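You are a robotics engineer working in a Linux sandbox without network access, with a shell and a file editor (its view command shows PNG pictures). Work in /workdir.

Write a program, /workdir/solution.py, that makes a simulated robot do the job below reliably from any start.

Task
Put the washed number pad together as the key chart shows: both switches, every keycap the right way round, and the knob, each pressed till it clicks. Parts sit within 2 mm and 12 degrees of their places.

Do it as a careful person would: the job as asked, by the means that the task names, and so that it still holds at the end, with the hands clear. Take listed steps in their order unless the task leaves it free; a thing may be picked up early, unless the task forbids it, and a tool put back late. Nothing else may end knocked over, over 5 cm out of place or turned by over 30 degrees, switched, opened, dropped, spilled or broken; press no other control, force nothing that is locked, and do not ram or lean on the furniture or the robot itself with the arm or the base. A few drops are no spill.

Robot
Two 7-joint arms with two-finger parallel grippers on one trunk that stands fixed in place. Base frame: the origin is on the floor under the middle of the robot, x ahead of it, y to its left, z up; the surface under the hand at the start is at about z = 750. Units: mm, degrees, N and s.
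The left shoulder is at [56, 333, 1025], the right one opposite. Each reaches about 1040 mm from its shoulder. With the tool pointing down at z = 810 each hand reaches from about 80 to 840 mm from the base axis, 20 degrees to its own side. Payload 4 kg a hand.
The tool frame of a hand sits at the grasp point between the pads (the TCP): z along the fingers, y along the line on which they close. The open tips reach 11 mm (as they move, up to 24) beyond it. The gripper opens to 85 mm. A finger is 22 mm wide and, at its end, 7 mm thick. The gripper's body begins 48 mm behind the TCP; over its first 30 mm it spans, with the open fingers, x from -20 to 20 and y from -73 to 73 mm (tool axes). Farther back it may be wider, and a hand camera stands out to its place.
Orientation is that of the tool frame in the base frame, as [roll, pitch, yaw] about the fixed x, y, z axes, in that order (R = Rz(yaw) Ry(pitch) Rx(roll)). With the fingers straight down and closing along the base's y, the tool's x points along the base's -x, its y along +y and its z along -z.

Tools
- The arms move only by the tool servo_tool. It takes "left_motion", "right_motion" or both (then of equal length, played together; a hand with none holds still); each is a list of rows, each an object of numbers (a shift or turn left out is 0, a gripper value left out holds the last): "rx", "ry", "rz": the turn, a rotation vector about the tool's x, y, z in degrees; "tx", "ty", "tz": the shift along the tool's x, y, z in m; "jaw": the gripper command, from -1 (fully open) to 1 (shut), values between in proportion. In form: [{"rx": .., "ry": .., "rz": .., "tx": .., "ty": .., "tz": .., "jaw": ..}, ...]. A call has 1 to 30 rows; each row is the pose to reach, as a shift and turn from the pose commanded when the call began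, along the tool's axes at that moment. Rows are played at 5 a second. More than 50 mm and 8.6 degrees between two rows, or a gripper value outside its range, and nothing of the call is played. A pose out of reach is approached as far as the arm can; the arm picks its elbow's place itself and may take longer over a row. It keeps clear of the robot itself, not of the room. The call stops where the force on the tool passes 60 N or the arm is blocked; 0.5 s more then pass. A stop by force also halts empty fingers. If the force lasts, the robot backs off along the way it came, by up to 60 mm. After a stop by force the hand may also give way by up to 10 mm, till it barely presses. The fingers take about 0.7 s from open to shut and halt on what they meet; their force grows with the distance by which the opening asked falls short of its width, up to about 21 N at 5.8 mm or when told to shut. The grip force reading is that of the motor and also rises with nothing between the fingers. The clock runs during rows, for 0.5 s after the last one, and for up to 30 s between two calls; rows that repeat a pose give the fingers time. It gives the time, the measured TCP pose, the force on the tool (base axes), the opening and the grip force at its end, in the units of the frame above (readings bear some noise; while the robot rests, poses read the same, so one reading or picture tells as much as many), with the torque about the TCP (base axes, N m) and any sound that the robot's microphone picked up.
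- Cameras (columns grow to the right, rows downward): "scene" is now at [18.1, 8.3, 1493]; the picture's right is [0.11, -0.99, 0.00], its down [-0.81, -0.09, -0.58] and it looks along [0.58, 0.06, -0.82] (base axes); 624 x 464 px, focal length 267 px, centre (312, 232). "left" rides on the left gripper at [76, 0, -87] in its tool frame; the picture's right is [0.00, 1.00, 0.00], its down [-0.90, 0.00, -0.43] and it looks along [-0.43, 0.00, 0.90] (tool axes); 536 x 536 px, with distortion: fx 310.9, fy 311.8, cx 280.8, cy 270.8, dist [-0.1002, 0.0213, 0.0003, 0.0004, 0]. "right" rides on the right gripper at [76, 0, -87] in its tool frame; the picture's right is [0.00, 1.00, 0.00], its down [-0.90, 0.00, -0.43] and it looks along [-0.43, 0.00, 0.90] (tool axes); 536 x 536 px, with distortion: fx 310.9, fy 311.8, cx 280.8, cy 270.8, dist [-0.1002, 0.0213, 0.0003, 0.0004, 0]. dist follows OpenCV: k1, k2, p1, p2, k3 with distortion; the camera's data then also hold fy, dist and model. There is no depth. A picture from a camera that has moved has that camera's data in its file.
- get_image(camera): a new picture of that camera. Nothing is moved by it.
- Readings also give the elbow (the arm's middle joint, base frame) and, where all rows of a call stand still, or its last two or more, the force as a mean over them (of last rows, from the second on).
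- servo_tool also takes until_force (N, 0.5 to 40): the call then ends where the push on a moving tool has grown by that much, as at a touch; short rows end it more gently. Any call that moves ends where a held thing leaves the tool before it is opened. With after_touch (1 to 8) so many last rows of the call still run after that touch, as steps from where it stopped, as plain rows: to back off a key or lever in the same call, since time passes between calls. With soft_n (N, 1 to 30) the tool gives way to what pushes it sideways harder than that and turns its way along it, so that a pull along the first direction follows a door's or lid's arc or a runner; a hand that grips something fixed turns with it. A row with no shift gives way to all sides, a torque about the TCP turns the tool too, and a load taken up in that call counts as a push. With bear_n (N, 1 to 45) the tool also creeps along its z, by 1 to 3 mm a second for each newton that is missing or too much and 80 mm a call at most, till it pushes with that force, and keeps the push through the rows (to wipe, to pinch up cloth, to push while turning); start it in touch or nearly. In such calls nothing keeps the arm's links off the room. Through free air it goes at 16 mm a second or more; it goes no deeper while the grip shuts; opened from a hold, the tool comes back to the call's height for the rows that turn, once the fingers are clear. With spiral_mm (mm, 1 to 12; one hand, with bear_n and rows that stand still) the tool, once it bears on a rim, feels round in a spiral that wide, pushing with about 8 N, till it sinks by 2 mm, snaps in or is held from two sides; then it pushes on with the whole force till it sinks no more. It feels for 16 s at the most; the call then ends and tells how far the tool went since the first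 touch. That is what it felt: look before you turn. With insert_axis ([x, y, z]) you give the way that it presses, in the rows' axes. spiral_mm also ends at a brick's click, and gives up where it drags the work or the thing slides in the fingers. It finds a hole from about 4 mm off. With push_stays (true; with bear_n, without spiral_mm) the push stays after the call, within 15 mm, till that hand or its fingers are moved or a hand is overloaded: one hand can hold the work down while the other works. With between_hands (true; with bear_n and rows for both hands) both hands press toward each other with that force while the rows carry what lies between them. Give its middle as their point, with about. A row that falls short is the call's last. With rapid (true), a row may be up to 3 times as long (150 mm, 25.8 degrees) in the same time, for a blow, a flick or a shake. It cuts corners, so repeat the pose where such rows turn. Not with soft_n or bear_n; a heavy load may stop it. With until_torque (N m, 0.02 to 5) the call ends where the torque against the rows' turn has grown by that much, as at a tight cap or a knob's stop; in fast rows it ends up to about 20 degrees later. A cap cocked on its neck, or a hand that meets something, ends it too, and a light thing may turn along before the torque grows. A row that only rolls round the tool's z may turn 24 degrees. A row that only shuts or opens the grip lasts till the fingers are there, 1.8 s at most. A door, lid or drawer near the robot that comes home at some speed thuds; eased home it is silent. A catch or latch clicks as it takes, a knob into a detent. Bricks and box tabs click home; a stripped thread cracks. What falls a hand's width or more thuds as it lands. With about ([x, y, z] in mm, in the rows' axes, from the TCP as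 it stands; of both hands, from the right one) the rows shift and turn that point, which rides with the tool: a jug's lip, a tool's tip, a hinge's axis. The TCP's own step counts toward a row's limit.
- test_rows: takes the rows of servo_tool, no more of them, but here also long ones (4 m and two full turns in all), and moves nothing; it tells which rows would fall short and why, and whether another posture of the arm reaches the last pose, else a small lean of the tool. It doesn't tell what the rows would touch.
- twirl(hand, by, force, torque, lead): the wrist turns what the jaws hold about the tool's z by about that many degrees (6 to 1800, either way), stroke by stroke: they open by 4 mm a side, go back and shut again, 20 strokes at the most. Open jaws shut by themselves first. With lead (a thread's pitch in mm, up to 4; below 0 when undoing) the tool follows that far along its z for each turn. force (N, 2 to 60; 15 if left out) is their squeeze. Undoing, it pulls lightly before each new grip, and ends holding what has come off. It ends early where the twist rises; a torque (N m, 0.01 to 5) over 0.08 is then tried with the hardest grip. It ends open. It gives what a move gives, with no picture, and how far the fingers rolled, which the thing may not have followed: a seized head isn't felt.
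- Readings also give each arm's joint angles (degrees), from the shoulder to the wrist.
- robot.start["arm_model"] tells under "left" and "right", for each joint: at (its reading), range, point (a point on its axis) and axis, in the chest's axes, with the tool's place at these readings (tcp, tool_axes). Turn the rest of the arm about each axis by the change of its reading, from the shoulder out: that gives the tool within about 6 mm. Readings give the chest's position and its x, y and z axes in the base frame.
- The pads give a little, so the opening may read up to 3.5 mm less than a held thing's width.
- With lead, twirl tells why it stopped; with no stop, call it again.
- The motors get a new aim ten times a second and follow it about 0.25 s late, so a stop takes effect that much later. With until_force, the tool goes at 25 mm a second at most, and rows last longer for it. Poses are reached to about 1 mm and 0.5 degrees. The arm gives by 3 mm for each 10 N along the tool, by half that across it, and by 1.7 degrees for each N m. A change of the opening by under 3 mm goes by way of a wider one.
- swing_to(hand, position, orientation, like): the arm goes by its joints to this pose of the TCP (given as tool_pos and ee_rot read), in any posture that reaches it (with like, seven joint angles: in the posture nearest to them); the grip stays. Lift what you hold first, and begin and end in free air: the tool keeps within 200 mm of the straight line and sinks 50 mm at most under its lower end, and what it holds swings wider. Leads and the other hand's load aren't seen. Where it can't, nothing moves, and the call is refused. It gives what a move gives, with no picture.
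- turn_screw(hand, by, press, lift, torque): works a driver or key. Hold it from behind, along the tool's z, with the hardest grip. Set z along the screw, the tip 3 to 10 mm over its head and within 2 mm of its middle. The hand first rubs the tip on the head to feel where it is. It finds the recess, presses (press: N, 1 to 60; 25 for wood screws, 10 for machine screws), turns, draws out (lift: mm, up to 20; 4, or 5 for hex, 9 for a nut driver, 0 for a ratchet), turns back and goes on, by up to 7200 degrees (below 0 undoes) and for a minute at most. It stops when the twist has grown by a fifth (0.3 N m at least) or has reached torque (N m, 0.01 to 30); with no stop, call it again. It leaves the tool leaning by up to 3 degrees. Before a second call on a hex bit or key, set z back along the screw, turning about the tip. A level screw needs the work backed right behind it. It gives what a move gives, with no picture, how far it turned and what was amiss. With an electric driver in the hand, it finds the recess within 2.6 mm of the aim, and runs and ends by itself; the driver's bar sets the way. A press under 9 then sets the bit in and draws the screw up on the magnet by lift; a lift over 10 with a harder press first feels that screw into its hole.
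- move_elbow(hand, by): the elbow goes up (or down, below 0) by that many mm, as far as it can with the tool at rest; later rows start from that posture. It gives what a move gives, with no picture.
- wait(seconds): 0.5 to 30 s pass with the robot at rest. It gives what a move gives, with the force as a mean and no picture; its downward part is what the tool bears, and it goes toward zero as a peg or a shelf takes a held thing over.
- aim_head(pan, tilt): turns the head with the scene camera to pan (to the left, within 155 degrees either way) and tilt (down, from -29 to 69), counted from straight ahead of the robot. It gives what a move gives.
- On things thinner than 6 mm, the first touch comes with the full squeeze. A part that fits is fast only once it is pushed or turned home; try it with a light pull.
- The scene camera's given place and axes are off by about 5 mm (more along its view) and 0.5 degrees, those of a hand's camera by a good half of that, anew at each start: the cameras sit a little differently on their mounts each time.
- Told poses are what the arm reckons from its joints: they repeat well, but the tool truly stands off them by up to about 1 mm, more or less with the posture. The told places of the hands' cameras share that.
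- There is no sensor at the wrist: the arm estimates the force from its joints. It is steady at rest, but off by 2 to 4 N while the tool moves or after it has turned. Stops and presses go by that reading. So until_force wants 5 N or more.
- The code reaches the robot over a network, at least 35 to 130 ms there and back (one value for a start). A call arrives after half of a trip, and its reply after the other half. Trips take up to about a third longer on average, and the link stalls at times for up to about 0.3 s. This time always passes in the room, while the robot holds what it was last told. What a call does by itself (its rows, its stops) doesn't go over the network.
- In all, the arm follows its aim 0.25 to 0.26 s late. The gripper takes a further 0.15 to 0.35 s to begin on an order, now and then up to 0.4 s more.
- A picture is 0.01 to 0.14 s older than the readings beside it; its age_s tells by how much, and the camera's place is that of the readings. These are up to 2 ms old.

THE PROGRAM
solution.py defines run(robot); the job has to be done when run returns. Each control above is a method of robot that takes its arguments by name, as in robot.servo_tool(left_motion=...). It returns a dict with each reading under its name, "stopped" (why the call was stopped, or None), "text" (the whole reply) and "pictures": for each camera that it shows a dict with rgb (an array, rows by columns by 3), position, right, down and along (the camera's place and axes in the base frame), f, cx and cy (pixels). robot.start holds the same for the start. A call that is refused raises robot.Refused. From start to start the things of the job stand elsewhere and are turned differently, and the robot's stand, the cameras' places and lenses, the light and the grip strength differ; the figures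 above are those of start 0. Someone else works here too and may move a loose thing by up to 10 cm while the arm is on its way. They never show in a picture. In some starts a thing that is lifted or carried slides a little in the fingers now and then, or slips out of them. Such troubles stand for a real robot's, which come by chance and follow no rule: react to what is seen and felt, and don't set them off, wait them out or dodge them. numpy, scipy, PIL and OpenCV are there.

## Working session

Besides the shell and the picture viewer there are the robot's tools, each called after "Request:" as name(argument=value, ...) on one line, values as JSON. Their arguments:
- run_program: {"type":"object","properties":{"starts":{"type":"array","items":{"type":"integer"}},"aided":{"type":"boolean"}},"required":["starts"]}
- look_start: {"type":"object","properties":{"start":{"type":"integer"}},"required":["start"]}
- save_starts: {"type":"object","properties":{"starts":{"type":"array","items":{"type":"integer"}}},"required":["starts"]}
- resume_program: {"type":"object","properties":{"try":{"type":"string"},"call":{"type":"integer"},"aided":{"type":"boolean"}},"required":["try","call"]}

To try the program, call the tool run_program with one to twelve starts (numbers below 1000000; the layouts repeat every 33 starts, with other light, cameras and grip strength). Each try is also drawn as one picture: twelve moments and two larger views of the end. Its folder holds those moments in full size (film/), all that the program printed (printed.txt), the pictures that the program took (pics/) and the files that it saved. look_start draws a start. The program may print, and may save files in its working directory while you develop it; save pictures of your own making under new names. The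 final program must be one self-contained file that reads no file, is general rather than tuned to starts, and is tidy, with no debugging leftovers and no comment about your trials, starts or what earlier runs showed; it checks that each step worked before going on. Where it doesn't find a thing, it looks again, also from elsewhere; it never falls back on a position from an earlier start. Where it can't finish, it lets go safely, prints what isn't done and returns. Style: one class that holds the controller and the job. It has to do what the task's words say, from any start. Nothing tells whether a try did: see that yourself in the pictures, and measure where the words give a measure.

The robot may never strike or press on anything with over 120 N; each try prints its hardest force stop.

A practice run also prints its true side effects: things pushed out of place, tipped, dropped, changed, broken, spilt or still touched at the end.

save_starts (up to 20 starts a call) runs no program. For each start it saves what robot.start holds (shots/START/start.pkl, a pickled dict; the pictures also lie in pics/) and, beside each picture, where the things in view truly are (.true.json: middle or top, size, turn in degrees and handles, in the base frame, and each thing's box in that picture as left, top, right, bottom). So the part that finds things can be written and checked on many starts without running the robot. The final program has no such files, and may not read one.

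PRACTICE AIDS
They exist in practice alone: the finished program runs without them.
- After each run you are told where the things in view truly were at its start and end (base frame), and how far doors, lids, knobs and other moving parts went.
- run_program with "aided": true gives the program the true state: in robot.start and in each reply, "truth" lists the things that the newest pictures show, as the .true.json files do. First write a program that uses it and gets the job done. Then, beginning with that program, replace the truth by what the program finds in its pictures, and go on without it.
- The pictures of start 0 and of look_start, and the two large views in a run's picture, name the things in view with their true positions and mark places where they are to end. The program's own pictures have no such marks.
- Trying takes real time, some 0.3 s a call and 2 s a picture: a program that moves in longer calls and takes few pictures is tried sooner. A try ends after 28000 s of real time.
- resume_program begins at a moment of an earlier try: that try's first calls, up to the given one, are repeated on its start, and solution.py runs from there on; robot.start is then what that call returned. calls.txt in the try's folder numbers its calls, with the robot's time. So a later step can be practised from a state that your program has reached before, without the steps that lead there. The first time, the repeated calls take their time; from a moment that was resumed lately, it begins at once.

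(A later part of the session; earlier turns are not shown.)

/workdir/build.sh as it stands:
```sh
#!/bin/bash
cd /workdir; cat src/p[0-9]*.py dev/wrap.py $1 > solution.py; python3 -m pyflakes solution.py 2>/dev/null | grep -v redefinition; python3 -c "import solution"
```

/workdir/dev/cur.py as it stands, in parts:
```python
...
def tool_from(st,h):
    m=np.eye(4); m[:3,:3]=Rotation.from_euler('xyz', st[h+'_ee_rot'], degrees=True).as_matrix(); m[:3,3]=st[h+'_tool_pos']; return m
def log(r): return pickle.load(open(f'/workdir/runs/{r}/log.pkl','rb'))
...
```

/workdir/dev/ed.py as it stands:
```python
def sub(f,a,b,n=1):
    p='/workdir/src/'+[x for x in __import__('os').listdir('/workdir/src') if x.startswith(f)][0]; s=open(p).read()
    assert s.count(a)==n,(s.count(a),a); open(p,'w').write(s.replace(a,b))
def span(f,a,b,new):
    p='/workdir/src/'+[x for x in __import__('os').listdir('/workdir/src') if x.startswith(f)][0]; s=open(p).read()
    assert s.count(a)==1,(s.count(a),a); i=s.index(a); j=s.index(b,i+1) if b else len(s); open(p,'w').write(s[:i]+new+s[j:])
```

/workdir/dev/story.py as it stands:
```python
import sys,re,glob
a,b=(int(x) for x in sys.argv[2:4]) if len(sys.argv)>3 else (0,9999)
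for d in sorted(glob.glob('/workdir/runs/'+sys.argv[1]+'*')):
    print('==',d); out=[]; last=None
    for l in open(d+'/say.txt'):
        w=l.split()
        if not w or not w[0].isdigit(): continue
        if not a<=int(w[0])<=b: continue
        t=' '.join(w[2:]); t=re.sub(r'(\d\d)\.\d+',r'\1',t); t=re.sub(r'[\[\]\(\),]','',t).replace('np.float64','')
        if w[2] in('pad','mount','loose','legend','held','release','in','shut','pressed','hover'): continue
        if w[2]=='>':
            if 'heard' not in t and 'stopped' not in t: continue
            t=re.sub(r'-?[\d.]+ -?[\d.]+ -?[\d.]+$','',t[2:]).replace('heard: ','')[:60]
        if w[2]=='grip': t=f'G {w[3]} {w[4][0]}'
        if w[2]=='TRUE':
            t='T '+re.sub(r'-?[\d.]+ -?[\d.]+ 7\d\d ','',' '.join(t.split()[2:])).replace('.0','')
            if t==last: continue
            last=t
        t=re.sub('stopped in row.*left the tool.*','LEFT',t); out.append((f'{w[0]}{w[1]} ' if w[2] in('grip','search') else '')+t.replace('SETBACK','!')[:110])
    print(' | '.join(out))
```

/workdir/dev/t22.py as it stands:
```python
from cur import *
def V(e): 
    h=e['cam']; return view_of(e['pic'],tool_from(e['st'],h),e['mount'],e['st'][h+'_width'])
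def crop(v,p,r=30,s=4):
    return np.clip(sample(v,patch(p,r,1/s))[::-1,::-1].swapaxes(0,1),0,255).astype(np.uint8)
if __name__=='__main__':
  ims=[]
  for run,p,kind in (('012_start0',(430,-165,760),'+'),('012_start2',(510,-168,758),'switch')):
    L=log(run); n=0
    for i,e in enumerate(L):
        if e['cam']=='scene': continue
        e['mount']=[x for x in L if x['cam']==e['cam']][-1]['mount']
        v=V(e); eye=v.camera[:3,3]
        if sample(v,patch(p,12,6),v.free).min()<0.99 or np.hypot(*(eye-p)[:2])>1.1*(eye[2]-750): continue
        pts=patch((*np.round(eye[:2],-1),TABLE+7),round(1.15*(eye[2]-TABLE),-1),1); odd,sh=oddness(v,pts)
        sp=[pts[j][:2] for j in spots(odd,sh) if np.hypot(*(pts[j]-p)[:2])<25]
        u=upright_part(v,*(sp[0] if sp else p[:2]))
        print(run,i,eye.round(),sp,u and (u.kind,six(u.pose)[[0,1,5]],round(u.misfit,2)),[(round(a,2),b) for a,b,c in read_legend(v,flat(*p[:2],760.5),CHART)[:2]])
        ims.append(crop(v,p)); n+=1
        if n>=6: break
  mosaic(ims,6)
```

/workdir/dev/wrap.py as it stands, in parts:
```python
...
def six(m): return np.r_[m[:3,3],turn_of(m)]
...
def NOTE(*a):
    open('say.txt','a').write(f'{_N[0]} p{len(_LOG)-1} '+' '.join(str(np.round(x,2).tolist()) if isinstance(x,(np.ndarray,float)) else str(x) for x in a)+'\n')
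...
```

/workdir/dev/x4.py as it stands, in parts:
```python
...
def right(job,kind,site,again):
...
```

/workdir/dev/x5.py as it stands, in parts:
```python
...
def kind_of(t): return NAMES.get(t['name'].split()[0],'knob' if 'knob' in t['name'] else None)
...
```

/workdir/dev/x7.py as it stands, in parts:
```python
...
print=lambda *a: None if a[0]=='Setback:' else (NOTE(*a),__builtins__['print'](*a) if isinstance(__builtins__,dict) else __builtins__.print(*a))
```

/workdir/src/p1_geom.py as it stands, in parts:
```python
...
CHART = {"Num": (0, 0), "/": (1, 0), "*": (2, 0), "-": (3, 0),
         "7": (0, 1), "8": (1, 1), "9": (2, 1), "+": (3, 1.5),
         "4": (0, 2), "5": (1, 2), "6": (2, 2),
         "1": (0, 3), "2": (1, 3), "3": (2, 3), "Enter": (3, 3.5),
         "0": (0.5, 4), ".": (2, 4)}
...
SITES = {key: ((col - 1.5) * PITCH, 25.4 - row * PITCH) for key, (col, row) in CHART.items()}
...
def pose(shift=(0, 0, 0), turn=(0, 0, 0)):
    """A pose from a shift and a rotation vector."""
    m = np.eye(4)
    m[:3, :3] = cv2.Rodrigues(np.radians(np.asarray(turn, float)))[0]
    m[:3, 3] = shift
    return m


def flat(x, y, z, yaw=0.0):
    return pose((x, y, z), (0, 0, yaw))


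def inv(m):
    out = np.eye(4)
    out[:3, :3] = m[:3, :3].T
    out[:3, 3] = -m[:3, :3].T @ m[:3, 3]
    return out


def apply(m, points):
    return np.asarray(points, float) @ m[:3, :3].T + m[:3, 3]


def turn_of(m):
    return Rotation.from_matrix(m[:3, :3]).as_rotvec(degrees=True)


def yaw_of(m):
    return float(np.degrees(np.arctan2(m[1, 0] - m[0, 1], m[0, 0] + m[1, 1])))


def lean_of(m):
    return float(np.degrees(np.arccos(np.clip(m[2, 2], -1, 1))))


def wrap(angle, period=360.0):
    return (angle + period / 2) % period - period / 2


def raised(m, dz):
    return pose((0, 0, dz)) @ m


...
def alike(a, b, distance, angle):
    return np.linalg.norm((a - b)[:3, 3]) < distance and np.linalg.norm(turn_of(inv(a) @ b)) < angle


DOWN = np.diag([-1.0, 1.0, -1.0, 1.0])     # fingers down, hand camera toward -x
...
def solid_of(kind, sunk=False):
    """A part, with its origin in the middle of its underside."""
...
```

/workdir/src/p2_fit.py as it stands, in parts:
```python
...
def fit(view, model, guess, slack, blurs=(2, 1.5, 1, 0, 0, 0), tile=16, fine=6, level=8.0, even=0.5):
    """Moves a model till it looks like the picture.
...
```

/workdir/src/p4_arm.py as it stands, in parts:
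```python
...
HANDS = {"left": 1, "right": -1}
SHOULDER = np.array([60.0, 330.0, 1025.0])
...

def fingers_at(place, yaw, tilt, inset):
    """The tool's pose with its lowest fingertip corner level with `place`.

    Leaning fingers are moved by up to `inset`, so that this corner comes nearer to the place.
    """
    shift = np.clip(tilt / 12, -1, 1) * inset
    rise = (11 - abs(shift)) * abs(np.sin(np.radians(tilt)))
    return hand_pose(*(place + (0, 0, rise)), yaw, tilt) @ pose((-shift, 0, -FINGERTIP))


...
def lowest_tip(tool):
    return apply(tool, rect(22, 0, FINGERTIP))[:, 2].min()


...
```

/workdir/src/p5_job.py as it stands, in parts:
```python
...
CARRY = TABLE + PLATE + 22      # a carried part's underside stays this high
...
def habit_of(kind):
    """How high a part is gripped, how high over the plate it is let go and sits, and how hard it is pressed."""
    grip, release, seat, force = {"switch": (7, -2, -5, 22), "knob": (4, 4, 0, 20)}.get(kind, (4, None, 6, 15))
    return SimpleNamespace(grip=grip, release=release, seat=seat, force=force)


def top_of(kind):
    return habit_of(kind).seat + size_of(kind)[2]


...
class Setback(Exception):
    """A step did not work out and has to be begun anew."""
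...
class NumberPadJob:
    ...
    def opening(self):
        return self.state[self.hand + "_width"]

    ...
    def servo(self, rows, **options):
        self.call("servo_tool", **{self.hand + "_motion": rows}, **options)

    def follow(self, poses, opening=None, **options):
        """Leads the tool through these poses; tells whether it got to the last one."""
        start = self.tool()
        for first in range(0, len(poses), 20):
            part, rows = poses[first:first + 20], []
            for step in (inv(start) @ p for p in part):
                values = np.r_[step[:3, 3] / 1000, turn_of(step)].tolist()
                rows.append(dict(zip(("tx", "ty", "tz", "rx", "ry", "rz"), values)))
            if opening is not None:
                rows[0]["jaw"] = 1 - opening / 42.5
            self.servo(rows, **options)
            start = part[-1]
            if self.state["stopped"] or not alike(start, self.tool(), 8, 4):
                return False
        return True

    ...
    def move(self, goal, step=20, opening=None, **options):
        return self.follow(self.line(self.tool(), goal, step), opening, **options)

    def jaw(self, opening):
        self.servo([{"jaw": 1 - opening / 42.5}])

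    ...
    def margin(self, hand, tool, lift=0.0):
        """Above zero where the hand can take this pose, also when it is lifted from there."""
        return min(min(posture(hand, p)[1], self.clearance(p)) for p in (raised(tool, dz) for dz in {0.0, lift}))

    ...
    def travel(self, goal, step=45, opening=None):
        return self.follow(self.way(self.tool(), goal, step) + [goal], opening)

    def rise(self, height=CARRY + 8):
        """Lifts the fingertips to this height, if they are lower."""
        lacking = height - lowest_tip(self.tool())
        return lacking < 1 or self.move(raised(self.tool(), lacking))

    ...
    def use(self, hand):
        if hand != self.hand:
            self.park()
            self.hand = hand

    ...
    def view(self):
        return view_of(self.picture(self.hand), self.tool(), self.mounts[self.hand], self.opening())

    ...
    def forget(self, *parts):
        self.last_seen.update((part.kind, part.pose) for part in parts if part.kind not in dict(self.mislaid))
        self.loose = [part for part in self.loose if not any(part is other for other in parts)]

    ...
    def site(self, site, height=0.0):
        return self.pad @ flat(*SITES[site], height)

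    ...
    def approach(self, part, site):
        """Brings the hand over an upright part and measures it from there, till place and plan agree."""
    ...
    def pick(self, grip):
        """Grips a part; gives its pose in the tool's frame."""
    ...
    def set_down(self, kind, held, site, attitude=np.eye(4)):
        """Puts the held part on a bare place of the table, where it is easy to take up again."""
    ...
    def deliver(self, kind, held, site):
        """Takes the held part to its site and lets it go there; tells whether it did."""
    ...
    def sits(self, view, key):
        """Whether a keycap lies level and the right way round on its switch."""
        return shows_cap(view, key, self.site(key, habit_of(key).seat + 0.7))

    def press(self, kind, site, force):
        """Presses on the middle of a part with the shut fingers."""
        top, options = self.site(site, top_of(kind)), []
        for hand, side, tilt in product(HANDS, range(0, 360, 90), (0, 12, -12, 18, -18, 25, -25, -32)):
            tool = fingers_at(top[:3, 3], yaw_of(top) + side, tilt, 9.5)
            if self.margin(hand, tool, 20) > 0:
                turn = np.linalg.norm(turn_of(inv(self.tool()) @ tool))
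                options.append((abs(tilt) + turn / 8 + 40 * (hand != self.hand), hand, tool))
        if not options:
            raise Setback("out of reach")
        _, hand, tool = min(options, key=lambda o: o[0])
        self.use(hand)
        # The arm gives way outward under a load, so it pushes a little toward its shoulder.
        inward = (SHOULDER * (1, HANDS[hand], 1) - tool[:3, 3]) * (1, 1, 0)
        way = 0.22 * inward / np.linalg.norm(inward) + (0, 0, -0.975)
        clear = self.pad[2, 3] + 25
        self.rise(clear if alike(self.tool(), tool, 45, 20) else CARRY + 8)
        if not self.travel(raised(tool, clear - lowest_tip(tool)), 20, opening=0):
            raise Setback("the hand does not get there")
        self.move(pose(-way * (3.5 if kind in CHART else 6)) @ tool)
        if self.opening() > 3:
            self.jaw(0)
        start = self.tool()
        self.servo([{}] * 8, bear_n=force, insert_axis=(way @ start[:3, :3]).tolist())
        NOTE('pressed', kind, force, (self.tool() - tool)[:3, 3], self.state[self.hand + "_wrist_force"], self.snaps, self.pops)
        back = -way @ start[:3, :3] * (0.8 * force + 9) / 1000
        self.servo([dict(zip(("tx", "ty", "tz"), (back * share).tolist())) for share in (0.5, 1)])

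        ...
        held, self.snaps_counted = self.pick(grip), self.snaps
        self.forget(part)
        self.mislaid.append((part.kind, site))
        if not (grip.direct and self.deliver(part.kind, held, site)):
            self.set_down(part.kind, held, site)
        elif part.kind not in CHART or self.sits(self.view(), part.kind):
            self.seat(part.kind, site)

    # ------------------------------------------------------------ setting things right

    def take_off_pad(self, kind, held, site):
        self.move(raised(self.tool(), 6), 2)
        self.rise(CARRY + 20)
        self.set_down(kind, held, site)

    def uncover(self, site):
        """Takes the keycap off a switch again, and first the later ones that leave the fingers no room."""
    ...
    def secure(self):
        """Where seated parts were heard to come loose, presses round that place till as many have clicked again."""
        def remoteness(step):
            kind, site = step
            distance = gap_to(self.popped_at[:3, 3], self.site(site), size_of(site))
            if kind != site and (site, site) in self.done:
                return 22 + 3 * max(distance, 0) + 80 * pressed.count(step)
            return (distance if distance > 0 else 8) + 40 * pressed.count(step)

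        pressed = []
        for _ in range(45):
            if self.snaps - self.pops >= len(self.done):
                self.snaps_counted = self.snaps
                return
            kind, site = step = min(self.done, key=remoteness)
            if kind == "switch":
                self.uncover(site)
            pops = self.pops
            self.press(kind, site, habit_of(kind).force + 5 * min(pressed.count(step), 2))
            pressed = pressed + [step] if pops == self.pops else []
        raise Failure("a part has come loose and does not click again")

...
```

```bash
cd /workdir/dev && cat > t57.py <<'E'
from t22 import *
C=[]
for r in ('028_start26','028_start27','028_start28','028_start29','026_start21','026_start25','026_start16','026_start18'):
    L=log(r); S=[l.split() for l in open(f'/workdir/runs/{r}/say.txt') if l[0].isdigit()]; seen=set()
    for i,w in enumerate(S):
        if w[2]=='pressed' and w[3] in CHART and w[1] not in seen:
            seen.add(w[1]); e=L[int(w[1][1:])]; k=w[3]
            if int(w[0])-int(e['tag'])>7: continue
            t=[t for t in e['truth'] or [] if kind_of(t)==k]
            later=[t for x in L[int(w[1][1:])+1:] for t in x['truth'] or [] if kind_of(t)==k]
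            pop=any('pop' in ' '.join(x) for x in S if 0<=int(x[0])-int(w[0])<=1)
            C.append(dict(e=e,k=k,t=t[0] if t else None,later=later[0] if later else None,r=r,pop=pop))
    del L
pickle.dump(C,open('yaw.pkl','wb'))
for c in C:
    e=c['e']; p=yaw_of(e['pad']); f=lambda t: t and round(wrap(t['yaw']-p))
    if c['pop'] or abs(f(c['t']) or 0)>2 or abs(f(c['later']) or 0)>2: print(c['r'][-2:],c['k'],f(c['t']),f(c['later']),'tilt',round(lean_of(tool_from(e['st'],e['cam'])@DOWN)),'POP'*c['pop'],end=' | ')
print(len(C))
E
python3 t57.py; cat > t58.py <<'E'
from t22 import *
C=[c for c in pickle.load(open('yaw.pkl','rb')) if c['t']]
for name,kw in (('t8',dict(tile=8)),('t16',dict(tile=16)),('t16b',dict(tile=16,blurs=(1.5,1,1,0,0,0,0),level=10))):
    E=[];t0=time.time()
    for c in C:
        e=c['e']; g=e['pad']@flat(*SITES[c['k']],6.7)
        f=fit(V(e),[solid_of(c['k'])],g,(1,1,0,0,0,10),**kw)
        E.append(wrap(yaw_of(f.pose)-c['t']['yaw']))
    print(name,len(E),np.std(E).round(2),np.sort(np.abs(E))[-6:],(time.time()-t0)/len(E))
E
python3 t58.py
```

```text
26 3 -4 -3 tilt 37  | 26 Num 6 6 tilt 8  | 26 / 8 8 tilt 8  | 26 4 3 3 tilt 0  | 26 * 6 6 tilt 8  | 26 8 6 6 tilt 8  | 26 2 -8 -5 tilt 15 POP | 27 . None 3 tilt 0  | 27 6 -8 -5 tilt 0 POP | 27 - 4 4 tilt 0  | 28 / 8 8 tilt 8 POP | 28 2 -7 -7 tilt 0  | 28 8 8 7 tilt 8 POP | 28 * 8 8 tilt 8  | 28 - 10 6 tilt 8 POP | 28 9 4 4 tilt 15  | 28 5 -2 -1 tilt 0 POP | 29 3 None -5 tilt 44  | 29 Num -8 -8 tilt 8  | 29 - -7 -7 tilt 15 POP | 21 2 -6 -6 tilt 0  | 21 1 -5 -5 tilt 0 POP | 25 8 3 2 tilt 8  | 25 9 5 5 tilt 8  | 25 - -3 -3 tilt 15  | 16 5 -3 -3 tilt 22  | 18 1 4 4 tilt 0  | 18 5 -7 -7 tilt 0  | 140
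t8 112 0.69 [1.35 1.63 1.89 1.91 2.02 2.37] 0.011002825839178903
t16 112 0.66 [1.29 1.35 1.38 1.43 1.88 3.03] 0.011599955814225333
t16b 112 0.61 [1.17 1.38 1.4  1.41 1.52 2.94] 0.013281177197183882
```

```bash
cd /workdir/dev && python3 - <<'E'
from ed import *
span('p5','''    def press(self, kind, site, force):''','''    # ------------------------------------------------------------ setting things right''','''    def skew_of(self, view, key):
        """By how much a keycap that lies on its switch is turned, where that is worth putting right."""
        place = self.site(key, habit_of(key).seat + 0.7)
        cap = fit(view, [solid_of(key)], place, (1, 1, 0, 0, 0, 10), (1.5, 1, 1, 0, 0, 0, 0), level=10)
        skew = np.clip(yaw_of(inv(place) @ cap.pose), -12, 12)
        NOTE('skew', key, float(skew))
        return skew if abs(skew) > 2.2 else 0.0

    def press(self, kind, site, force, skew=0.0):
        """Presses on the middle of a part with the shut fingers; a skew is first turned out under a light touch."""
        top, options = self.site(site, top_of(kind)), []
        # A part that is level with its neighbours is pressed with the fingertips' edge, so that it takes the whole force.
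        lean = 12 * ((kind, site) in self.done and kind in CHART)
        for hand, side, tilt in product(HANDS, range(0, 360, 90), (0, 12, -12, 18, -18, 25, -25, -32)):
            tool = fingers_at(top[:3, 3], yaw_of(top) + side, tilt, 9.5)
            if self.margin(hand, tool, 20) > 0:
                turn = np.linalg.norm(turn_of(inv(self.tool()) @ tool))
                options.append((abs(abs(tilt) - lean) + turn / 8 + 40 * (hand != self.hand), hand, tool))
        if not options:
            raise Setback("out of reach")
        _, hand, tool = min(options, key=lambda o: o[0])
        self.use(hand)
        # The arm gives way outward under a load, so it pushes a little toward its shoulder.
        inward = (SHOULDER * (1, HANDS[hand], 1) - tool[:3, 3]) * (1, 1, 0)
        way = 0.22 * inward / np.linalg.norm(inward) + (0, 0, -0.975)
        clear = self.pad[2, 3] + 25
        tool = top @ flat(0, 0, 0, skew) @ inv(top) @ tool
        self.rise(clear if alike(self.tool(), tool, 45, 20) else CARRY + 8)
        if not self.travel(raised(tool, clear - lowest_tip(tool)), 20, opening=0):
            raise Setback("the hand does not get there")
        self.move(pose(-way * (3.5 if kind in CHART else 6)) @ tool)
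        if self.opening() > 3:
            self.jaw(0)
        if skew:
            turns = np.outer((0, 0, 0, 0, 0.4, 0.8, 1, 1), -skew * tool[2, :3])
            self.servo([row_of(pose(turn=turn)) for turn in turns], bear_n=5, insert_axis=(way @ tool[:3, :3]).tolist(),
                       about=apply(inv(tool), top[:3, 3]).tolist())
        way = way @ self.tool()[:3, :3]
        self.servo([{}] * 8, bear_n=force, insert_axis=way.tolist())
        NOTE('pressed', kind, force, (self.tool() - tool)[:3, 3], self.state[self.hand + "_wrist_force"], self.snaps, self.pops)
        self.servo([row_of(pose(-way * (0.8 * force + 9) * share)) for share in (0.5, 1)])

    def seat(self, kind, site, skew=0.0):
        """Presses a part that lies on its site till it has clicked."""
        for extra in (0, 6, 12):
            if self.snaps == self.snaps_counted:
                self.press(kind, site, habit_of(kind).force + extra, 0 if extra else skew)
        if self.snaps == self.snaps_counted:
            raise Setback("no click")
        self.mislaid.remove((kind, site))
        self.done.append((kind, site))

    def mount_part(self, part, site):
        """One go at a step: it ends with the part seated, or put down where it is easier to take."""
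        part, grip = self.approach(part, site)
        NOTE('grip', part.kind, grip.hand, six(grip.tool @ DOWN), grip.direct, grip.cost, part.misfit)
        held, self.snaps_counted = self.pick(grip), self.snaps
        self.forget(part)
        self.mislaid.append((part.kind, site))
        if not (grip.direct and self.deliver(part.kind, held, site)):
            self.set_down(part.kind, held, site)
        elif part.kind not in CHART:
            self.seat(part.kind, site)
        elif self.sits(view := self.view(), site):
            self.seat(part.kind, site, self.skew_of(view, site))

''')
span('p5','''            part, rows = poses[first:first + 20], []''','''            if opening is not None:''','''            part = poses[first:first + 20]
            rows = [row_of(inv(start) @ p) for p in part]
''')
sub('p4','''def fingers_at(''','''def row_of(step):
    """A step of the tool as a row for servo_tool."""
    return dict(zip(("tx", "ty", "tz", "rx", "ry", "rz"), np.r_[step[:3, 3] / 1000, turn_of(step)].tolist()))


def fingers_at(''')
sub('p5','for _ in range(45):','for _ in range(70):')
sub('p5','habit_of(kind).force + 5 * min(pressed.count(step), 2))','habit_of(kind).force + 2 + 5 * min(pressed.count(step), 2))')
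E
cat > x8.py <<'E'
print=lambda *a: None if a[0]=='Setback:' else (NOTE(*a),__builtins__['print'](*a) if isinstance(__builtins__,dict) else __builtins__.print(*a))
E
cat > t59.py <<'E'
from t22 import *
for d in sorted(glob.glob(f'/workdir/runs/{sys.argv[1]}*')):
    r=d.split('/')[-1]; L=log(r); S=[l.split() for l in open(d+'/say.txt') if l[0].isdigit()]; print(r,end=': ')
    for w in S:
        if w[2]=='skew':
            i=int(w[1][1:]); e=L[i]; k=w[3]
            t=[t for t in e['truth'] or [] if kind_of(t)==k]
            later=[t for x in L[i+1:] for t in x['truth'] or [] if kind_of(t)==k]
            f=lambda t: round(wrap(t[0]['yaw']-yaw_of(e['pad']))) if t else None
            if abs(float(w[4]))>2.2 or abs(f(later) or 0)>2: print(k,w[4],f(t),'->',f(later),end=' | ')
    print('pops',sum(' '.join(w).count('pop') for w in S),'presses',sum(w[2]=='pressed' for w in S)); del L
E
sed -i "s/'pressed','hover'/'pressed','hover','skew'/" story.py; cd .. && ./build.sh dev/x8.py
```

```text
(no output)
```

Request:
run_program(starts=[26,28,30,31,32], aided=true)

```text
start 26: the program ran to its end; ended at 660 s after 553 calls; force stops 0; side effects: none; picture: runs/029_start26/film.png
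truly, at the start (base frame, mm): number pad middle [739.0, -140.0, 763.0], turned -90.0 degrees; loose key switch middle [636.0, -203.0, 758.0], turned -77.0 degrees; loose key switch middle [581.0, -250.0, 758.0], turned -94.0 degrees; lock keycap middle [783.0, -39.0, 755.0], turned -151.0 degrees; divide keycap middle [594.0, 34.0, 755.0], turned -54.0 degrees; times keycap middle [597.0, -176.0, 755.0], turned -121.0 degrees; minus keycap middle [743.0, -55.0, 755.0], turned -55.0 degrees; seven keycap middle [567.0, -60.0, 755.0], turned -115.0 degrees; eight keycap middle [646.0, 61.0, 755.0], turned 26.0 degrees; nine keycap middle [634.0, -241.0, 755.0], turned 167.0 degrees; plus keycap middle [557.0, -336.0, 755.0], turned -13.0 degrees; four keycap middle [574.0, -16.0, 755.0], turned -117.0 degrees; five keycap middle [711.0, -258.0, 755.0], turned -72.0 degrees; six keycap middle [617.0, -66.0, 755.0], turned -82.0 degrees; one keycap middle [617.0, -283.0, 755.0], turned 159.0 degrees; two keycap middle [704.0, -3.0, 755.0], turned 131.0 degrees
truly, at the end (base frame, mm): number pad middle [739.0, -140.0, 763.0], turned -90.0 degrees; times keycap middle [764.0, -150.0, 778.0], turned -89.0 degrees; nine keycap middle [745.0, -150.0, 778.0], turned -88.0 degrees; plus keycap middle [736.0, -169.0, 778.0], turned -90.0 degrees; five keycap middle [726.0, -131.0, 778.0], turned -89.0 degrees; one keycap middle [707.0, -112.0, 778.0], turned -90.0 degrees; three keycap middle [707.0, -150.0, 778.0], turned -91.0 degrees; enter keycap middle [698.0, -169.0, 778.0], turned -90.0 degrees; zero keycap middle [688.0, -121.0, 778.0], turned -90.0 degrees; point keycap middle [688.0, -150.0, 778.0], turned -92.0 degrees; key chart middle [743.0, -436.0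, 865.0], turned -89.0 degrees
All parts have clicked home.

start 28: the program ran to its end; ended at 628 s after 510 calls; force stops 0; side effects: none; picture: runs/029_start28/film.png
truly, at the start (base frame, mm): number pad middle [715.0, 52.0, 763.0], turned -90.0 degrees; loose key switch middle [592.0, -2.0, 758.0], turned -103.0 degrees; loose key switch middle [638.0, -75.0, 758.0], turned -119.0 degrees; lock keycap middle [611.0, 80.0, 755.0], turned -176.0 degrees; divide keycap middle [715.0, 154.0, 755.0], turned -73.0 degrees; times keycap middle [522.0, -31.0, 755.0], turned -63.0 degrees; minus keycap middle [671.0, 152.0, 755.0], turned -175.0 degrees; seven keycap middle [539.0, 112.0, 755.0], turned 157.0 degrees; eight keycap middle [629.0, 279.0, 755.0], turned -10.0 degrees; nine keycap middle [680.0, -56.0, 755.0], turned 168.0 degrees; plus keycap middle [572.0, -129.0, 755.0], turned -73.0 degrees; four keycap middle [514.0, 164.0, 755.0], turned -102.0 degrees; five keycap middle [738.0, -71.0, 755.0], turned 41.0 degrees; six keycap middle [642.0, 215.0, 755.0], turned -121.0 degrees; one keycap middle [537.0, -85.0, 755.0], turned 176.0 degrees; two keycap middle [597.0, 141.0, 755.0], turned 146.0 degrees
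truly, at the end (base frame, mm): number pad middle [715.0, 52.0, 763.0], turned -90.0 degrees; lock keycap middle [741.0, 81.0, 778.0], turned -90.0 degrees; divide keycap middle [741.0, 62.0, 778.0], turned -90.0 degrees; times keycap middle [741.0, 43.0, 778.0], turned -91.0 degrees; minus keycap middle [741.0, 24.0, 778.0], turned -91.0 degrees; seven keycap middle [722.0, 81.0, 778.0], turned -90.0 degrees; eight keycap middle [722.0, 62.0, 778.0], turned -89.0 degrees; nine keycap middle [722.0, 43.0, 778.0], turned -88.0 degrees; plus keycap middle [712.0, 24.0, 778.0], turned -91.0 degrees; four keycap middle [703.0, 81.0, 778.0], turned -89.0 degrees; five keycap middle [703.0, 62.0, 778.0], turned -90.0 degrees; six keycap middle [703.0, 43.0, 778.0], turned -90.0 degrees; one keycap middle [684.0, 81.0, 778.0], turned -90.0 degrees; two keycap middle [684.0, 62.0, 778.0], turned -89.0 degrees; three keycap middle [684.0, 43.0, 778.0], turned -89.0 degrees; enter keycap middle [674.0, 24.0, 778.0], turned -90.0 degrees
All parts have clicked home.

start 30: the program ran to its end; ended at 665 s after 557 calls; force stops 0; side effects: none; picture: runs/029_start30/film.png
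truly, at the start (base frame, mm): number pad middle [572.0, -149.0, 763.0], turned -89.0 degrees; loose key switch middle [557.0, -256.0, 758.0], turned -103.0 degrees; loose key switch middle [459.0, -159.0, 758.0], turned -79.0 degrees; lock keycap middle [488.0, -22.0, 755.0], turned 158.0 degrees; divide keycap middle [570.0, 173.0, 755.0], turned -48.0 degrees; times keycap middle [403.0, -198.0, 755.0], turned -150.0 degrees; minus keycap middle [610.0, -66.0, 755.0], turned 29.0 degrees; seven keycap middle [548.0, -28.0, 755.0], turned -114.0 degrees; eight keycap middle [420.0, -7.0, 755.0], turned 38.0 degrees; nine keycap middle [498.0, -225.0, 755.0], turned 167.0 degrees; plus keycap middle [439.0, -327.0, 755.0], turned -92.0 degrees; four keycap middle [448.0, -63.0, 755.0], turned -22.0 degrees; five keycap middle [700.0, -177.0, 755.0], turned 1.0 degrees; six keycap middle [507.0, 26.0, 755.0], turned 80.0 degrees; one keycap middle [485.0, -290.0, 755.0], turned 175.0 degrees; two keycap middle [462.0, -113.0, 755.0], turned -89.0 degrees
truly, at the end (base frame, mm): number pad middle [571.0, -149.0, 763.0], turned -90.0 degrees; loose key switch middle [597.0, -120.0, 769.0], turned -90.0 degrees; loose key switch middle [530.0, -178.0, 769.0], turned -90.0 degrees; lock keycap middle [597.0, -120.0, 778.0], turned -88.0 degrees; divide keycap middle [597.0, -139.0, 778.0], turned -90.0 degrees; times keycap middle [597.0, -158.0, 778.0], turned -89.0 degrees; minus keycap middle [597.0, -178.0, 778.0], turned -88.0 degrees; seven keycap middle [578.0, -121.0, 778.0], turned -89.0 degrees; eight keycap middle [578.0, -140.0, 778.0], turned -90.0 degrees; nine keycap middle [578.0, -159.0, 778.0], turned -90.0 degrees; plus keycap middle [568.0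, -178.0, 778.0], turned -90.0 degrees; four keycap middle [559.0, -121.0, 778.0], turned -89.0 degrees; six keycap middle [559.0, -159.0, 778.0], turned -90.0 degrees; one keycap middle [539.0, -121.0, 778.0], turned -90.0 degrees; two keycap middle [540.0, -140.0, 778.0], turned -90.0 degrees; three keycap middle [540.0, -159.0, 778.0], turned -90.0 degrees
All parts have clicked home.

start 31: the program ran to its end; ended at 882 s after 656 calls; force stops 0; side effects: none; picture: runs/029_start31/film.png
truly, at the start (base frame, mm): number pad middle [555.0, -104.0, 763.0], turned -92.0 degrees; loose key switch middle [658.0, -177.0, 758.0], turned -56.0 degrees; loose key switch middle [459.0, -161.0, 758.0], turned -91.0 degrees; lock keycap middle [645.0, -5.0, 755.0], turned -166.0 degrees; divide keycap middle [525.0, 96.0, 755.0], turned 114.0 degrees; times keycap middle [419.0, -230.0, 755.0], turned 27.0 degrees; minus keycap middle [595.0, 4.0, 755.0], turned -126.0 degrees; seven keycap middle [454.0, -60.0, 755.0], turned -106.0 degrees; eight keycap middle [465.0, 82.0, 755.0], turned -120.0 degrees; nine keycap middle [463.0, -197.0, 755.0], turned -139.0 degrees; plus keycap middle [473.0, -296.0, 755.0], turned -68.0 degrees; four keycap middle [431.0, 3.0, 755.0], turned -109.0 degrees; five keycap middle [647.0, -225.0, 755.0], turned 157.0 degrees; six keycap middle [532.0, -21.0, 755.0], turned -122.0 degrees; one keycap middle [533.0, -196.0, 755.0], turned 159.0 degrees; two keycap middle [492.0, 24.0, 755.0], turned -53.0 degrees
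truly, at the end (base frame, mm): number pad middle [555.0, -104.0, 763.0], turned -92.0 degrees; lock keycap middle [581.0, -76.0, 778.0], turned -92.0 degrees; divide keycap middle [580.0, -95.0, 778.0], turned -91.0 degrees; times keycap middle [580.0, -114.0, 778.0], turned -96.0 degrees; minus keycap middle [579.0, -133.0, 778.0], turned -91.0 degrees; seven keycap middle [562.0, -75.0, 778.0], turned -92.0 degrees; eight keycap middle [561.0, -94.0, 778.0], turned -92.0 degrees; nine keycap middle [561.0, -114.0, 778.0], turned -91.0 degrees; plus keycap middle [551.0, -132.0, 778.0], turned -92.0 degrees; four keycap middle [543.0, -75.0, 778.0], turned -92.0 degrees; six keycap middle [542.0, -113.0, 778.0], turned -91.0 degrees; one keycap middle [524.0, -74.0, 778.0], turned -92.0 degrees; two keycap middle [523.0, -93.0, 778.0], turned -91.0 degrees; three keycap middle [523.0, -112.0, 778.0], turned -92.0 degrees; enter keycap middle [513.0, -131.0, 778.0], turned -91.0 degrees; zero keycap middle [504.0, -83.0, 778.0], turned -92.0 degrees
All parts have clicked home.

start 32: the program ran to its end; ended at 556 s after 478 calls; force stops 0; side effects: none; picture: runs/029_start32/film.png
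truly, at the start (base frame, mm): number pad middle [574.0, 9.0, 763.0], turned -92.0 degrees; loose key switch middle [701.0, -106.0, 758.0], turned -89.0 degrees; loose key switch middle [596.0, -110.0, 758.0], turned -77.0 degrees; lock keycap middle [642.0, 127.0, 755.0], turned -156.0 degrees; divide keycap middle [572.0, 204.0, 755.0], turned -56.0 degrees; times keycap middle [489.0, -79.0, 755.0], turned -140.0 degrees; minus keycap middle [723.0, 13.0, 755.0], turned 52.0 degrees; seven keycap middle [506.0, 88.0, 755.0], turned -101.0 degrees; eight keycap middle [504.0, 176.0, 755.0], turned -13.0 degrees; nine keycap middle [544.0, -97.0, 755.0], turned -169.0 degrees; plus keycap middle [489.0, -231.0, 755.0], turned 153.0 degrees; four keycap middle [540.0, 143.0, 755.0], turned -91.0 degrees; five keycap middle [703.0, -44.0, 755.0], turned -172.0 degrees; six keycap middle [708.0, 117.0, 755.0], turned -12.0 degrees; one keycap middle [658.0, -127.0, 755.0], turned -178.0 degrees; two keycap middle [580.0, 125.0, 755.0], turned -67.0 degrees
truly, at the end (base frame, mm): number pad middle [574.0, 9.0, 763.0], turned -92.0 degrees; lock keycap middle [600.0, 37.0, 778.0], turned -91.0 degrees; divide keycap middle [600.0, 18.0, 778.0], turned -92.0 degrees; times keycap middle [599.0, -1.0, 778.0], turned -92.0 degrees; minus keycap middle [599.0, -20.0, 778.0], turned -91.0 degrees; seven keycap middle [581.0, 38.0, 778.0], turned -92.0 degrees; eight keycap middle [581.0, 19.0, 778.0], turned -92.0 degrees; nine keycap middle [580.0, -1.0, 778.0], turned -92.0 degrees; plus keycap middle [570.0, -19.0, 778.0], turned -92.0 degrees; four keycap middle [562.0, 38.0, 778.0], turned -93.0 degrees; five keycap middle [562.0, 19.0, 778.0], turned -92.0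 degrees; six keycap middle [561.0, 0.0, 778.0], turned -92.0 degrees; one keycap middle [543.0, 39.0, 778.0], turned -90.0 degrees; two keycap middle [543.0, 20.0, 778.0], turned -92.0 degrees; three keycap middle [542.0, 1.0, 778.0], turned -92.0 degrees; enter keycap middle [532.0, -18.0, 778.0], turned -92.0 degrees
All parts have clicked home.
```

```bash
cd /workdir; cp -r src src_bak3; python3 dev/story.py 029 | sed -E 's/ \| snap//g; s/[0-9]+p[0-9]+ G ([^ ]+) [lr]  \|/\1/g' | cut -c1-2300; cd dev; python3 t59.py 029
```

```text
== /workdir/runs/029_start26
25p9 G switch r | LEFT | ! lost on the way | examined switch 581 -250 757 0 0.19 0.38 | 44p13 G switch r | ! not gripped | switch switch Enter Num 7 . 3 213p39 G + r | set down + 670 -40 750 0.0 4 | + / 0 6 1 4 5 9 - * 8 478p86 G 2 r | LEFT | ! lost on the way | 2 pop   | knob All parts have clicked home. | wall 769
== /workdir/runs/029_start28
switch 45p11 G switch l | ! not gripped | ! not where it was seen | examined switch 620 -26 757 0 0.44 0.45 | switch Enter Num . 3 7 + / 1 4 2 0 6 8 * - 9 446p82 G 5 r | set down 5 650 -60 750 0.0 2 | 5 knob All parts have clicked home. | wall 732
== /workdir/runs/029_start30
switch switch Num 88p17 G Enter r | stray Enter False 28 -39 10 7 0.74 | set down Enter 540 -290 755 0.0 1 | 126p24 G Enter r | pop snap  | pop  | set down Enter 410 -140 750 0.0 4  | Enter 7 . 3 + / 4 2 1 6 9 8 - 0 5 * knob All parts have clicked home. | wall 767
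== /workdir/runs/029_start31
switch 48p11 G switch r | ! not gripped | switch 78p14 G Num r | LEFT | ! lost on the way | stray Num False 16 -48 17 20 0.02 | Enter Num 7 163p30 G . r | LEFT | ! lost on the way | examined . 504 -44 755 180 0.11 0.66 | set down . 429 -54 768 114 2 | examined . 428 -45 755 180 0.22 0.68 | set down . 429 -64 763 106 2 | examined . 430 -65 758 98 0.25 0.63 | set down . 547 30 759 24 2 | . 3 + 301p53 G / r | LEFT | ! lost on the way | stray / False -32 -0.0 17 20 0.07 | examined / 575 -8.73 755 180 0.31 0.74 | set down / 529 65 762 128 2 | examined / 530 77 755 180 0.2 0.72 | set down / 539 45 764 106 2 | examined / 539 47 758 98 0.2 0.75 | set down / 520 72 759 24 2 | / 2 6 9 4 8 0 - * 1 5 knob All parts have clicked home. | wall 1003
== /workdir/runs/029_start32
switch switch Num Enter 7 . 3 / + 9 4 0 2 6 8 * 5 - 1 knob All parts have clicked home. | wall 693
029_start26: Num -2.83 -3 -> -2 | 7 -2.64 -2 -> 0 | 3 -3.43 -4 -> -1 | 5 -2.26 -2 -> 1 | - -7.34 -7 -> 1 | * 6.68 7 -> 1 | 8 -5.86 -5 -> 0 | pops 1 presses 23
029_start28: Enter -5.11 None -> 0 | Num -8.31 -8 -> 0 | + -2.99 -3 -> -1 | * 3.85 3 -> -1 | 9 2.74 3 -> 2 | pops 0 presses 20
029_start30: Enter 4.38 None -> None | / 6.63 7 -> 0 | pops 2 presses 23
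029_start31: 0 2.28 None -> None | * -5.44 -8 -> -5 | pops 0 presses 20
029_start32: / -2.87 -3 -> 0 | - -2.72 -2 -> 1 | pops 0 presses 20
```

```bash
cd /workdir; for r in 028_start26 029_start26 029_start28 029_start31; do echo $r; grep -B4 -A3 "not gripped" runs/$r/say.txt | cut -c1-150; done; awk '$1+0>=88 && $1+0<=185' runs/029_start30/say.txt | grep -v " pad " | cut -c1-130
```

```text
028_start26
23 p8 loose [('0', 618.0, -115.0, -23), ('5', 710.0, -258.0, -73), ('Num', 782.0, -40.0, -151), ('-', 742.0, -55.0, -55), ('2', 704.0, -3.0, 130), ('6
23 p8 hover [109.0, -157.0, -10.0, -0.0, -0.0, 176.0] 24.2 4.73
25 p9 grip switch right [581.14, -251.28, 781.6, 0.0, 0.0, 85.7] True 4.72 0.28
30 p9 shut [-0.46, 0.27, 0.3, -0.1, 0.4, 0.4] 0.0 15.5
30 p9 SETBACK not gripped
31 p9 hover [63.0, -101.0, -10.0, 0.0, 0.0, -167.0] 24.2 4.73
33 p10 grip switch right [636.8, -204.12, 781.6, 0.0, 0.0, 102.11] True 4.72 0.21
38 p10 shut [0.54, -0.2, 0.4, -0.0, 0.0, -0.29] 12.5 21.0
029_start26
42 p12 examined switch [581.51, -250.54, 757.85] 0 0.19 0.38
42 p12 hover [109.0, -155.0, -12.0, -0.0, -0.0, -94.0] 24.2 4.73
44 p13 grip switch right [581.51, -250.26, 781.6, 0.0, 0.0, 176.66] True 4.73 0.13
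49 p13 shut [-0.25, -0.65, -0.4, -0.5, 0.0, -0.14] 0.0 15.5
49 p13 SETBACK not gripped
50 p13 hover [63.0, -99.0, -12.0, -0.0, -0.0, -78.0] 24.2 4.72
52 p14 grip switch right [636.82, -203.76, 781.6, -0.0, -0.0, -167.29] True 4.72 0.07
57 p14 shut [0.19, -0.02, -0.6, 0.1, -0.3, -0.39] 11.9 20.9
029_start28
41 p10 pressed switch 22 [0.3, 0.23, -1.54] [-0.9, 0.2, 23.0] 1 0
42 p10 hover [130.0, -73.0, -9.0, 16.0, 9.0, -119.0] 24.2 21.5
45 p11 grip switch left [637.17, -74.27, 781.48, -19.77, 5.06, 150.16] True 21.46 0.06
50 p11 shut [0.26, 0.28, -0.27, 0.02, 0.4, 0.28] 0.0 16.3
50 p11 SETBACK not gripped
51 p11 hover [132.0, -80.0, -9.0, -20.0, 5.0, 150.0] 24.2 23.09
53 p12 SETBACK not where it was seen
55 p13 pad [715.83, 53.02, 767.68, 0.0, -0.0, -90.12] 0.15 1.0
029_start31
43 p10 pressed switch 22 [0.36, -0.03, -2.17] [-3.4, 0.0, 23.7] 1 0
44 p10 hover [69.0, 106.0, -9.0, -0.0, 0.0, 37.0] 24.2 5.46
48 p11 grip switch right [656.98, -176.93, 781.6, 0.0, 0.0, -55.11] True 5.46 0.13
53 p11 shut [0.25, 1.79, -3.1, -0.1, 0.1, 0.4] 4.0 25.5
53 p11 SETBACK not gripped
55 p11 hover [68.0, 105.0, -9.0, -0.0, 0.0, -53.0] 24.2 5.46
57 p12 grip switch right [658.26, -176.72, 781.6, -0.0, -0.0, -142.66] True 5.49 0.19
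62 p12 shut [-0.55, -0.7, 0.5, 0.1, -0.0, -0.26] 12.1 28.5
88 p17 grip Enter right [414.66, -439.58, 778.6, 0.0, 0.0, 122.59] True 7.91 0.14
93 p17 shut [0.62, -0.01, -0.2, 0.1, 0.1, -0.31] 16.4 30.5
96 p18 held Enter [-0.11, 0.09] 0.24 16.4
96 p18 legend Enter 0.82 Enter [0.0, 0.0, 0.0]
100 p19 held Enter [-0.02, 0.03] 0.24 16.4
100 p19 legend Enter 0.82 Enter [0.0, 0.0, 0.0]
100 p19 release [-0.77, 0.19, 13.31, 0.0, -0.0, 0.02] 16.4
102 p20 legend Enter 0.87 Enter [0.5, -0.5, 20.0]
108 p22 legend Enter 0.92 Enter [-0.5, 1.5, 20.0]
108 p22 legend Enter 0.95 Enter [1.0, 0.5, 20.0]
108 p22 legend Enter 0.93 Enter [0.5, 0.0, 0.0]
108 p22 legend Enter 0.64 - [3.0, -3.0, 0.0]
108 p22 legend Enter 0.95 Enter [0.0, 0.0, 0.0]
108 p22 legend Enter 0.95 Enter [1.0, -1.5, 0.0]
108 p22 legend Enter 0.93 Enter [0.0, 0.0, 0.0]
108 p22 legend Enter 0.97 Enter [-1.5, -0.5, 0.0]
108 p22 legend Enter 0.95 Enter [0.5, 0.0, 0.0]
108 p22 legend Enter 0.69 Num [-3.0, 1.5, 0.0]
108 p22 stray Enter False [28.65, -39.98, 10.1] 7 0.74
108 p22 hover [29.0, -40.0, 7.0, 0.0, -0.0, 19.0] 44.15 124.74
115 p22 shut [-0.39, -0.29, 0.64, 0.4, -0.0, 0.0] 36.4 31.5
117 p22 set down Enter [540.0, -290.0, 755.34] 0.0 1
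124 p23 hover [139.0, -35.0, -12.0, 0.0, -0.0, 1.0] 46.15 11.64
126 p24 grip Enter right [539.94, -288.6, 778.6, 0.0, 0.0, -88.37] True 12.07 0.15
131 p24 shut [0.02, -0.54, 0.9, 0.4, 0.0, 0.13] 35.1 31.4
134 p25 held Enter [0.06, -0.12] 0.09 35.1
134 p25 legend Enter 0.88 Enter [0.5, 0.0, 0.0]
138 p26 held Enter [0.03, 0.01] 0.08 35.1
138 p26 legend Enter 0.87 Enter [0.5, 0.0, 0.0]
138 p26 release [1.03, 0.43, 13.63, -0.3, -0.2, -0.19] 35.1
140 p27 legend Enter 0.84 Enter [1.0, 1.0, 0.0]
140 p27 skew Enter 4.38
145 p27    > heard: pop, snap [-2.5, -1.3, 15.3]
145 p27 pressed Enter 15 [-0.3, 0.15, -1.27] [-2.5, -1.3, 15.3] 4 1
149 p27    > [-2.1, -2.4, 17.8]
149 p27 pressed Enter 17 [-0.05, -0.21, -1.13] [-2.1, -2.4, 17.8] 4 1
150 p27 hover [29.0, -41.0, 7.0, 0.0, -0.0, 0.0] 46.15 125.75
157 p27 shut [0.94, 0.51, -0.03, -0.1, 0.2, -0.11] 35.6 30.5
158 p27    > heard: pop [-2.4, -1.0, -1.0]
159 p27 set down Enter [410.0, -140.0, 750.58] 0.0 4
167 p27    > heard: snap [-3.4, -0.2, 25.1]
167 p27 pressed switch 24 [-0.7, 0.05, -2.07] [-3.4, -0.2, 25.1] 5 2
171 p28 hover [-11.0, -162.0, -11.0, 0.0, -0.0, -91.0] 27.1 7.09
173 p29 grip Enter right [409.99, -139.49, 778.6, 0.0, 0.0, 179.82] True 7.08 0.05
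178 p29 shut [-0.18, 0.11, 0.2, -0.0, 0.0, -0.18] 16.4 30.8
181 p30 held Enter [-0.15, -0.17] 0.24 16.4
181 p30 legend Enter 0.82 Enter [0.0, 0.0, 0.0]
185 p31 held Enter [0.0, 0.0] 0.23 16.4
185 p31 legend Enter 0.85 Enter [0.0, 0.0, 0.0]
185 p31 release [-0.76, 0.11, 13.19, 0.0, -0.4, 0.14] 16.4
```

```bash
cd /workdir/dev && cat > t60.py <<'E'
from t22 import *
for r,a,b in (('028_start26',9,10),('029_start26',13,14),('029_start28',11,13),('029_start31',11,12)):
    L=log(r)
    for i in range(a,b+1): print(r,i,[(t['centre'],t['yaw'],t['tilt']) for t in L[i]['truth'] if kind_of(t)=='switch'])
    del L
E
python3 t60.py
```

```text
028_start26 9 [([636.0, -203.0, 758.0], -77.0, 0), ([581.0, -250.0, 758.0], -94.0, 0)]
028_start26 10 [([636.0, -203.0, 758.0], -77.0, 0), ([585.0, -220.0, 758.0], -93.0, 0)]
029_start26 13 [([636.0, -203.0, 758.0], -77.0, 0), ([581.0, -250.0, 758.0], -94.0, 0)]
029_start26 14 [([636.0, -203.0, 758.0], -77.0, 0), ([562.0, -160.0, 758.0], -94.0, 0)]
029_start28 11 [([674.0, 24.0, 769.0], -90.0, 0), ([638.0, -75.0, 758.0], -119.0, 0)]
029_start28 12 [([674.0, 24.0, 769.0], -90.0, 0), ([621.0, -27.0, 758.0], -135.0, 0)]
029_start28 13 [([674.0, 24.0, 769.0], -90.0, 0), ([621.0, -27.0, 758.0], -135.0, 0)]
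029_start31 11 [([658.0, -177.0, 758.0], -56.0, 0), ([581.0, -76.0, 769.0], -92.0, 0)]
029_start31 12 [([658.0, -177.0, 758.0], -55.0, 0), ([581.0, -76.0, 769.0], -92.0, 0)]
```

```bash
cd /workdir; awk '$1+0>=44 && $1+0<=55' runs/029_start31/moves.txt | cut -c1-160; echo; awk '$1+0>=349 && $1+0<=357' runs/026_start24/moves.txt | cut -c1-160; grep -h " shut " runs/02[6-9]*/say.txt | sed 's/[][,]//g' | awk '{print $6}' | sort -n | awk '{a[NR]=$1} END{print NR; for(i=1;i<=12;i++) printf "%s ",a[i]; print ""; for(i=NR-5;i<=NR;i++) printf "%s ",a[i]}'
```

```text
44 66.8 right [583.1, -76.5, 809.1] [179.7, 0.0, -92.2] F[-2.5, 2.0, -1.9] w0.0 [46.5, 55.2, 42.2, 75.3, -38.1, 64.0, -92.2]
45 67.6 right [582.5, -75.8, 820.2] [179.7, 0.0, -92.1] F[-1.8, 1.2, -2.8] w0.0 [46.7, 54.3, 42.6, 74.7, -37.4, 65.2, -92.7]
46 72.2 right [637.3, -148.8, 825.8] [180.0, 0.2, 63.0] F[-2.0, 1.3, -3.7] w28.8 [20.3, 51.6, 6.0, 67.1, -5.2, 61.6, 49.0]
47 74.5 right [659.2, -178.1, 827.2] [179.8, 0.1, 124.6] F[-1.5, 1.1, -1.7] w28.8 [9.7, 53.6, -9.8, 63.4, 8.8, 63.5, 105.1]
49 76.4 right [656.2, -177.1, 796.8] [-179.9, -0.2, 125.0] F[-0.7, 0.9, -0.2] w24.0 [9.6, 55.7, -9.9, 65.0, 9.2, 60.2, 105.2]
50 77.2 right [657.5, -176.7, 789.7] [180.0, -0.2, 125.0] F[0.0, -0.2, -0.3] w24.0 [9.7, 56.4, -9.8, 65.0, 9.3, 59.4, 105.1]
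51 78.0 right [656.5, -177.9, 783.8] [-179.9, 0.6, 125.0] F[-0.5, 0.3, -0.3] w24.0 [10.1, 56.5, -9.4, 65.9, 9.9, 58.2, 104.5]
52 78.7 right [657.2, -176.3, 782.0] [-179.9, -0.2, 124.5] F[-0.6, 1.1, -1.9] w24.0 [9.8, 57.0, -9.7, 65.2, 9.3, 58.6, 104.5]
53 79.9 right [658.3, -175.7, 784.7] [179.9, -0.1, 124.5] F[-1.2, -0.6, 1.1] w4.0 [9.8, 56.8, -9.7, 65.1, 9.3, 58.7, 104.5]
54 81.2 right [657.1, -176.7, 781.6] [179.9, -0.1, 124.5] F[-0.7, -0.4, -0.4] w12.1 [9.7, 56.9, -9.7, 65.6, 9.4, 58.2, 104.5]
55 82.2 right [657.1, -175.9, 820.8] [179.8, -0.1, 124.5] F[-0.9, 1.4, -1.7] w12.1 [9.6, 54.0, -10.3, 64.0, 9.2, 62.6, 104.6]

349 614.1 right [761.4, -131.1, 826.9] [180.0, 29.9, 128.9] F[-0.3, -0.9, -1.0] w34.8 [41.8, 70.8, 48.7, 43.4, -17.8, 66.5, 110.1]
351 616.2 right [765.0, -136.0, 797.2] [-179.8, 30.2, 121.3] F[0.5, -0.1, 1.0] w30.0 [38.7, 76.5, 49.4, 33.6, -18.3, 73.6, 100.9]
352 617.0 right [765.9, -135.5, 790.1] [179.9, 29.9, 121.1] F[-0.2, 0.6, -0.1] w30.0 [38.5, 76.9, 49.1, 33.7, -18.5, 72.9, 100.7]
353 617.7 right [764.7, -135.3, 783.2] [180.0, 29.8, 121.2] F[-0.3, -0.2, 0.1] w30.0 [38.7, 77.3, 48.9, 34.2, -18.5, 72.2, 100.6]
354 618.5 right [765.9, -135.5, 782.7] [179.9, 30.5, 121.1] F[0.6, -0.2, -0.4] w30.0 [39.0, 77.6, 49.2, 34.1, -18.2, 72.0, 100.1]
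355 619.3 right [765.0, -135.5, 781.5] [-180.0, 29.8, 121.2] F[0.9, 0.3, 0.2] w30.0 [38.7, 77.4, 48.8, 34.3, -18.5, 72.0, 100.5]
356 620.6 right [765.7, -134.4, 784.6] [179.7, 29.9, 121.1] F[1.5, 1.2, 2.4] w0.0 [38.8, 77.2, 48.9, 34.3, -18.4, 72.0, 100.5]
357 621.7 right [766.8, -136.1, 804.2] [179.7, 29.9, 121.0] F[0.1, 0.4, 1.0] w0.0 [38.7, 76.1, 50.7, 33.6, -19.9, 73.9, 101.7]
588
-6.9 -3.1 -3.1 -2.76 -2.06 -1.97 -1.83 -1.75 -1.6 -1.42 -1.3 -1.25 
0.9 0.9 1.01 1.1 1.43 2.13 
```

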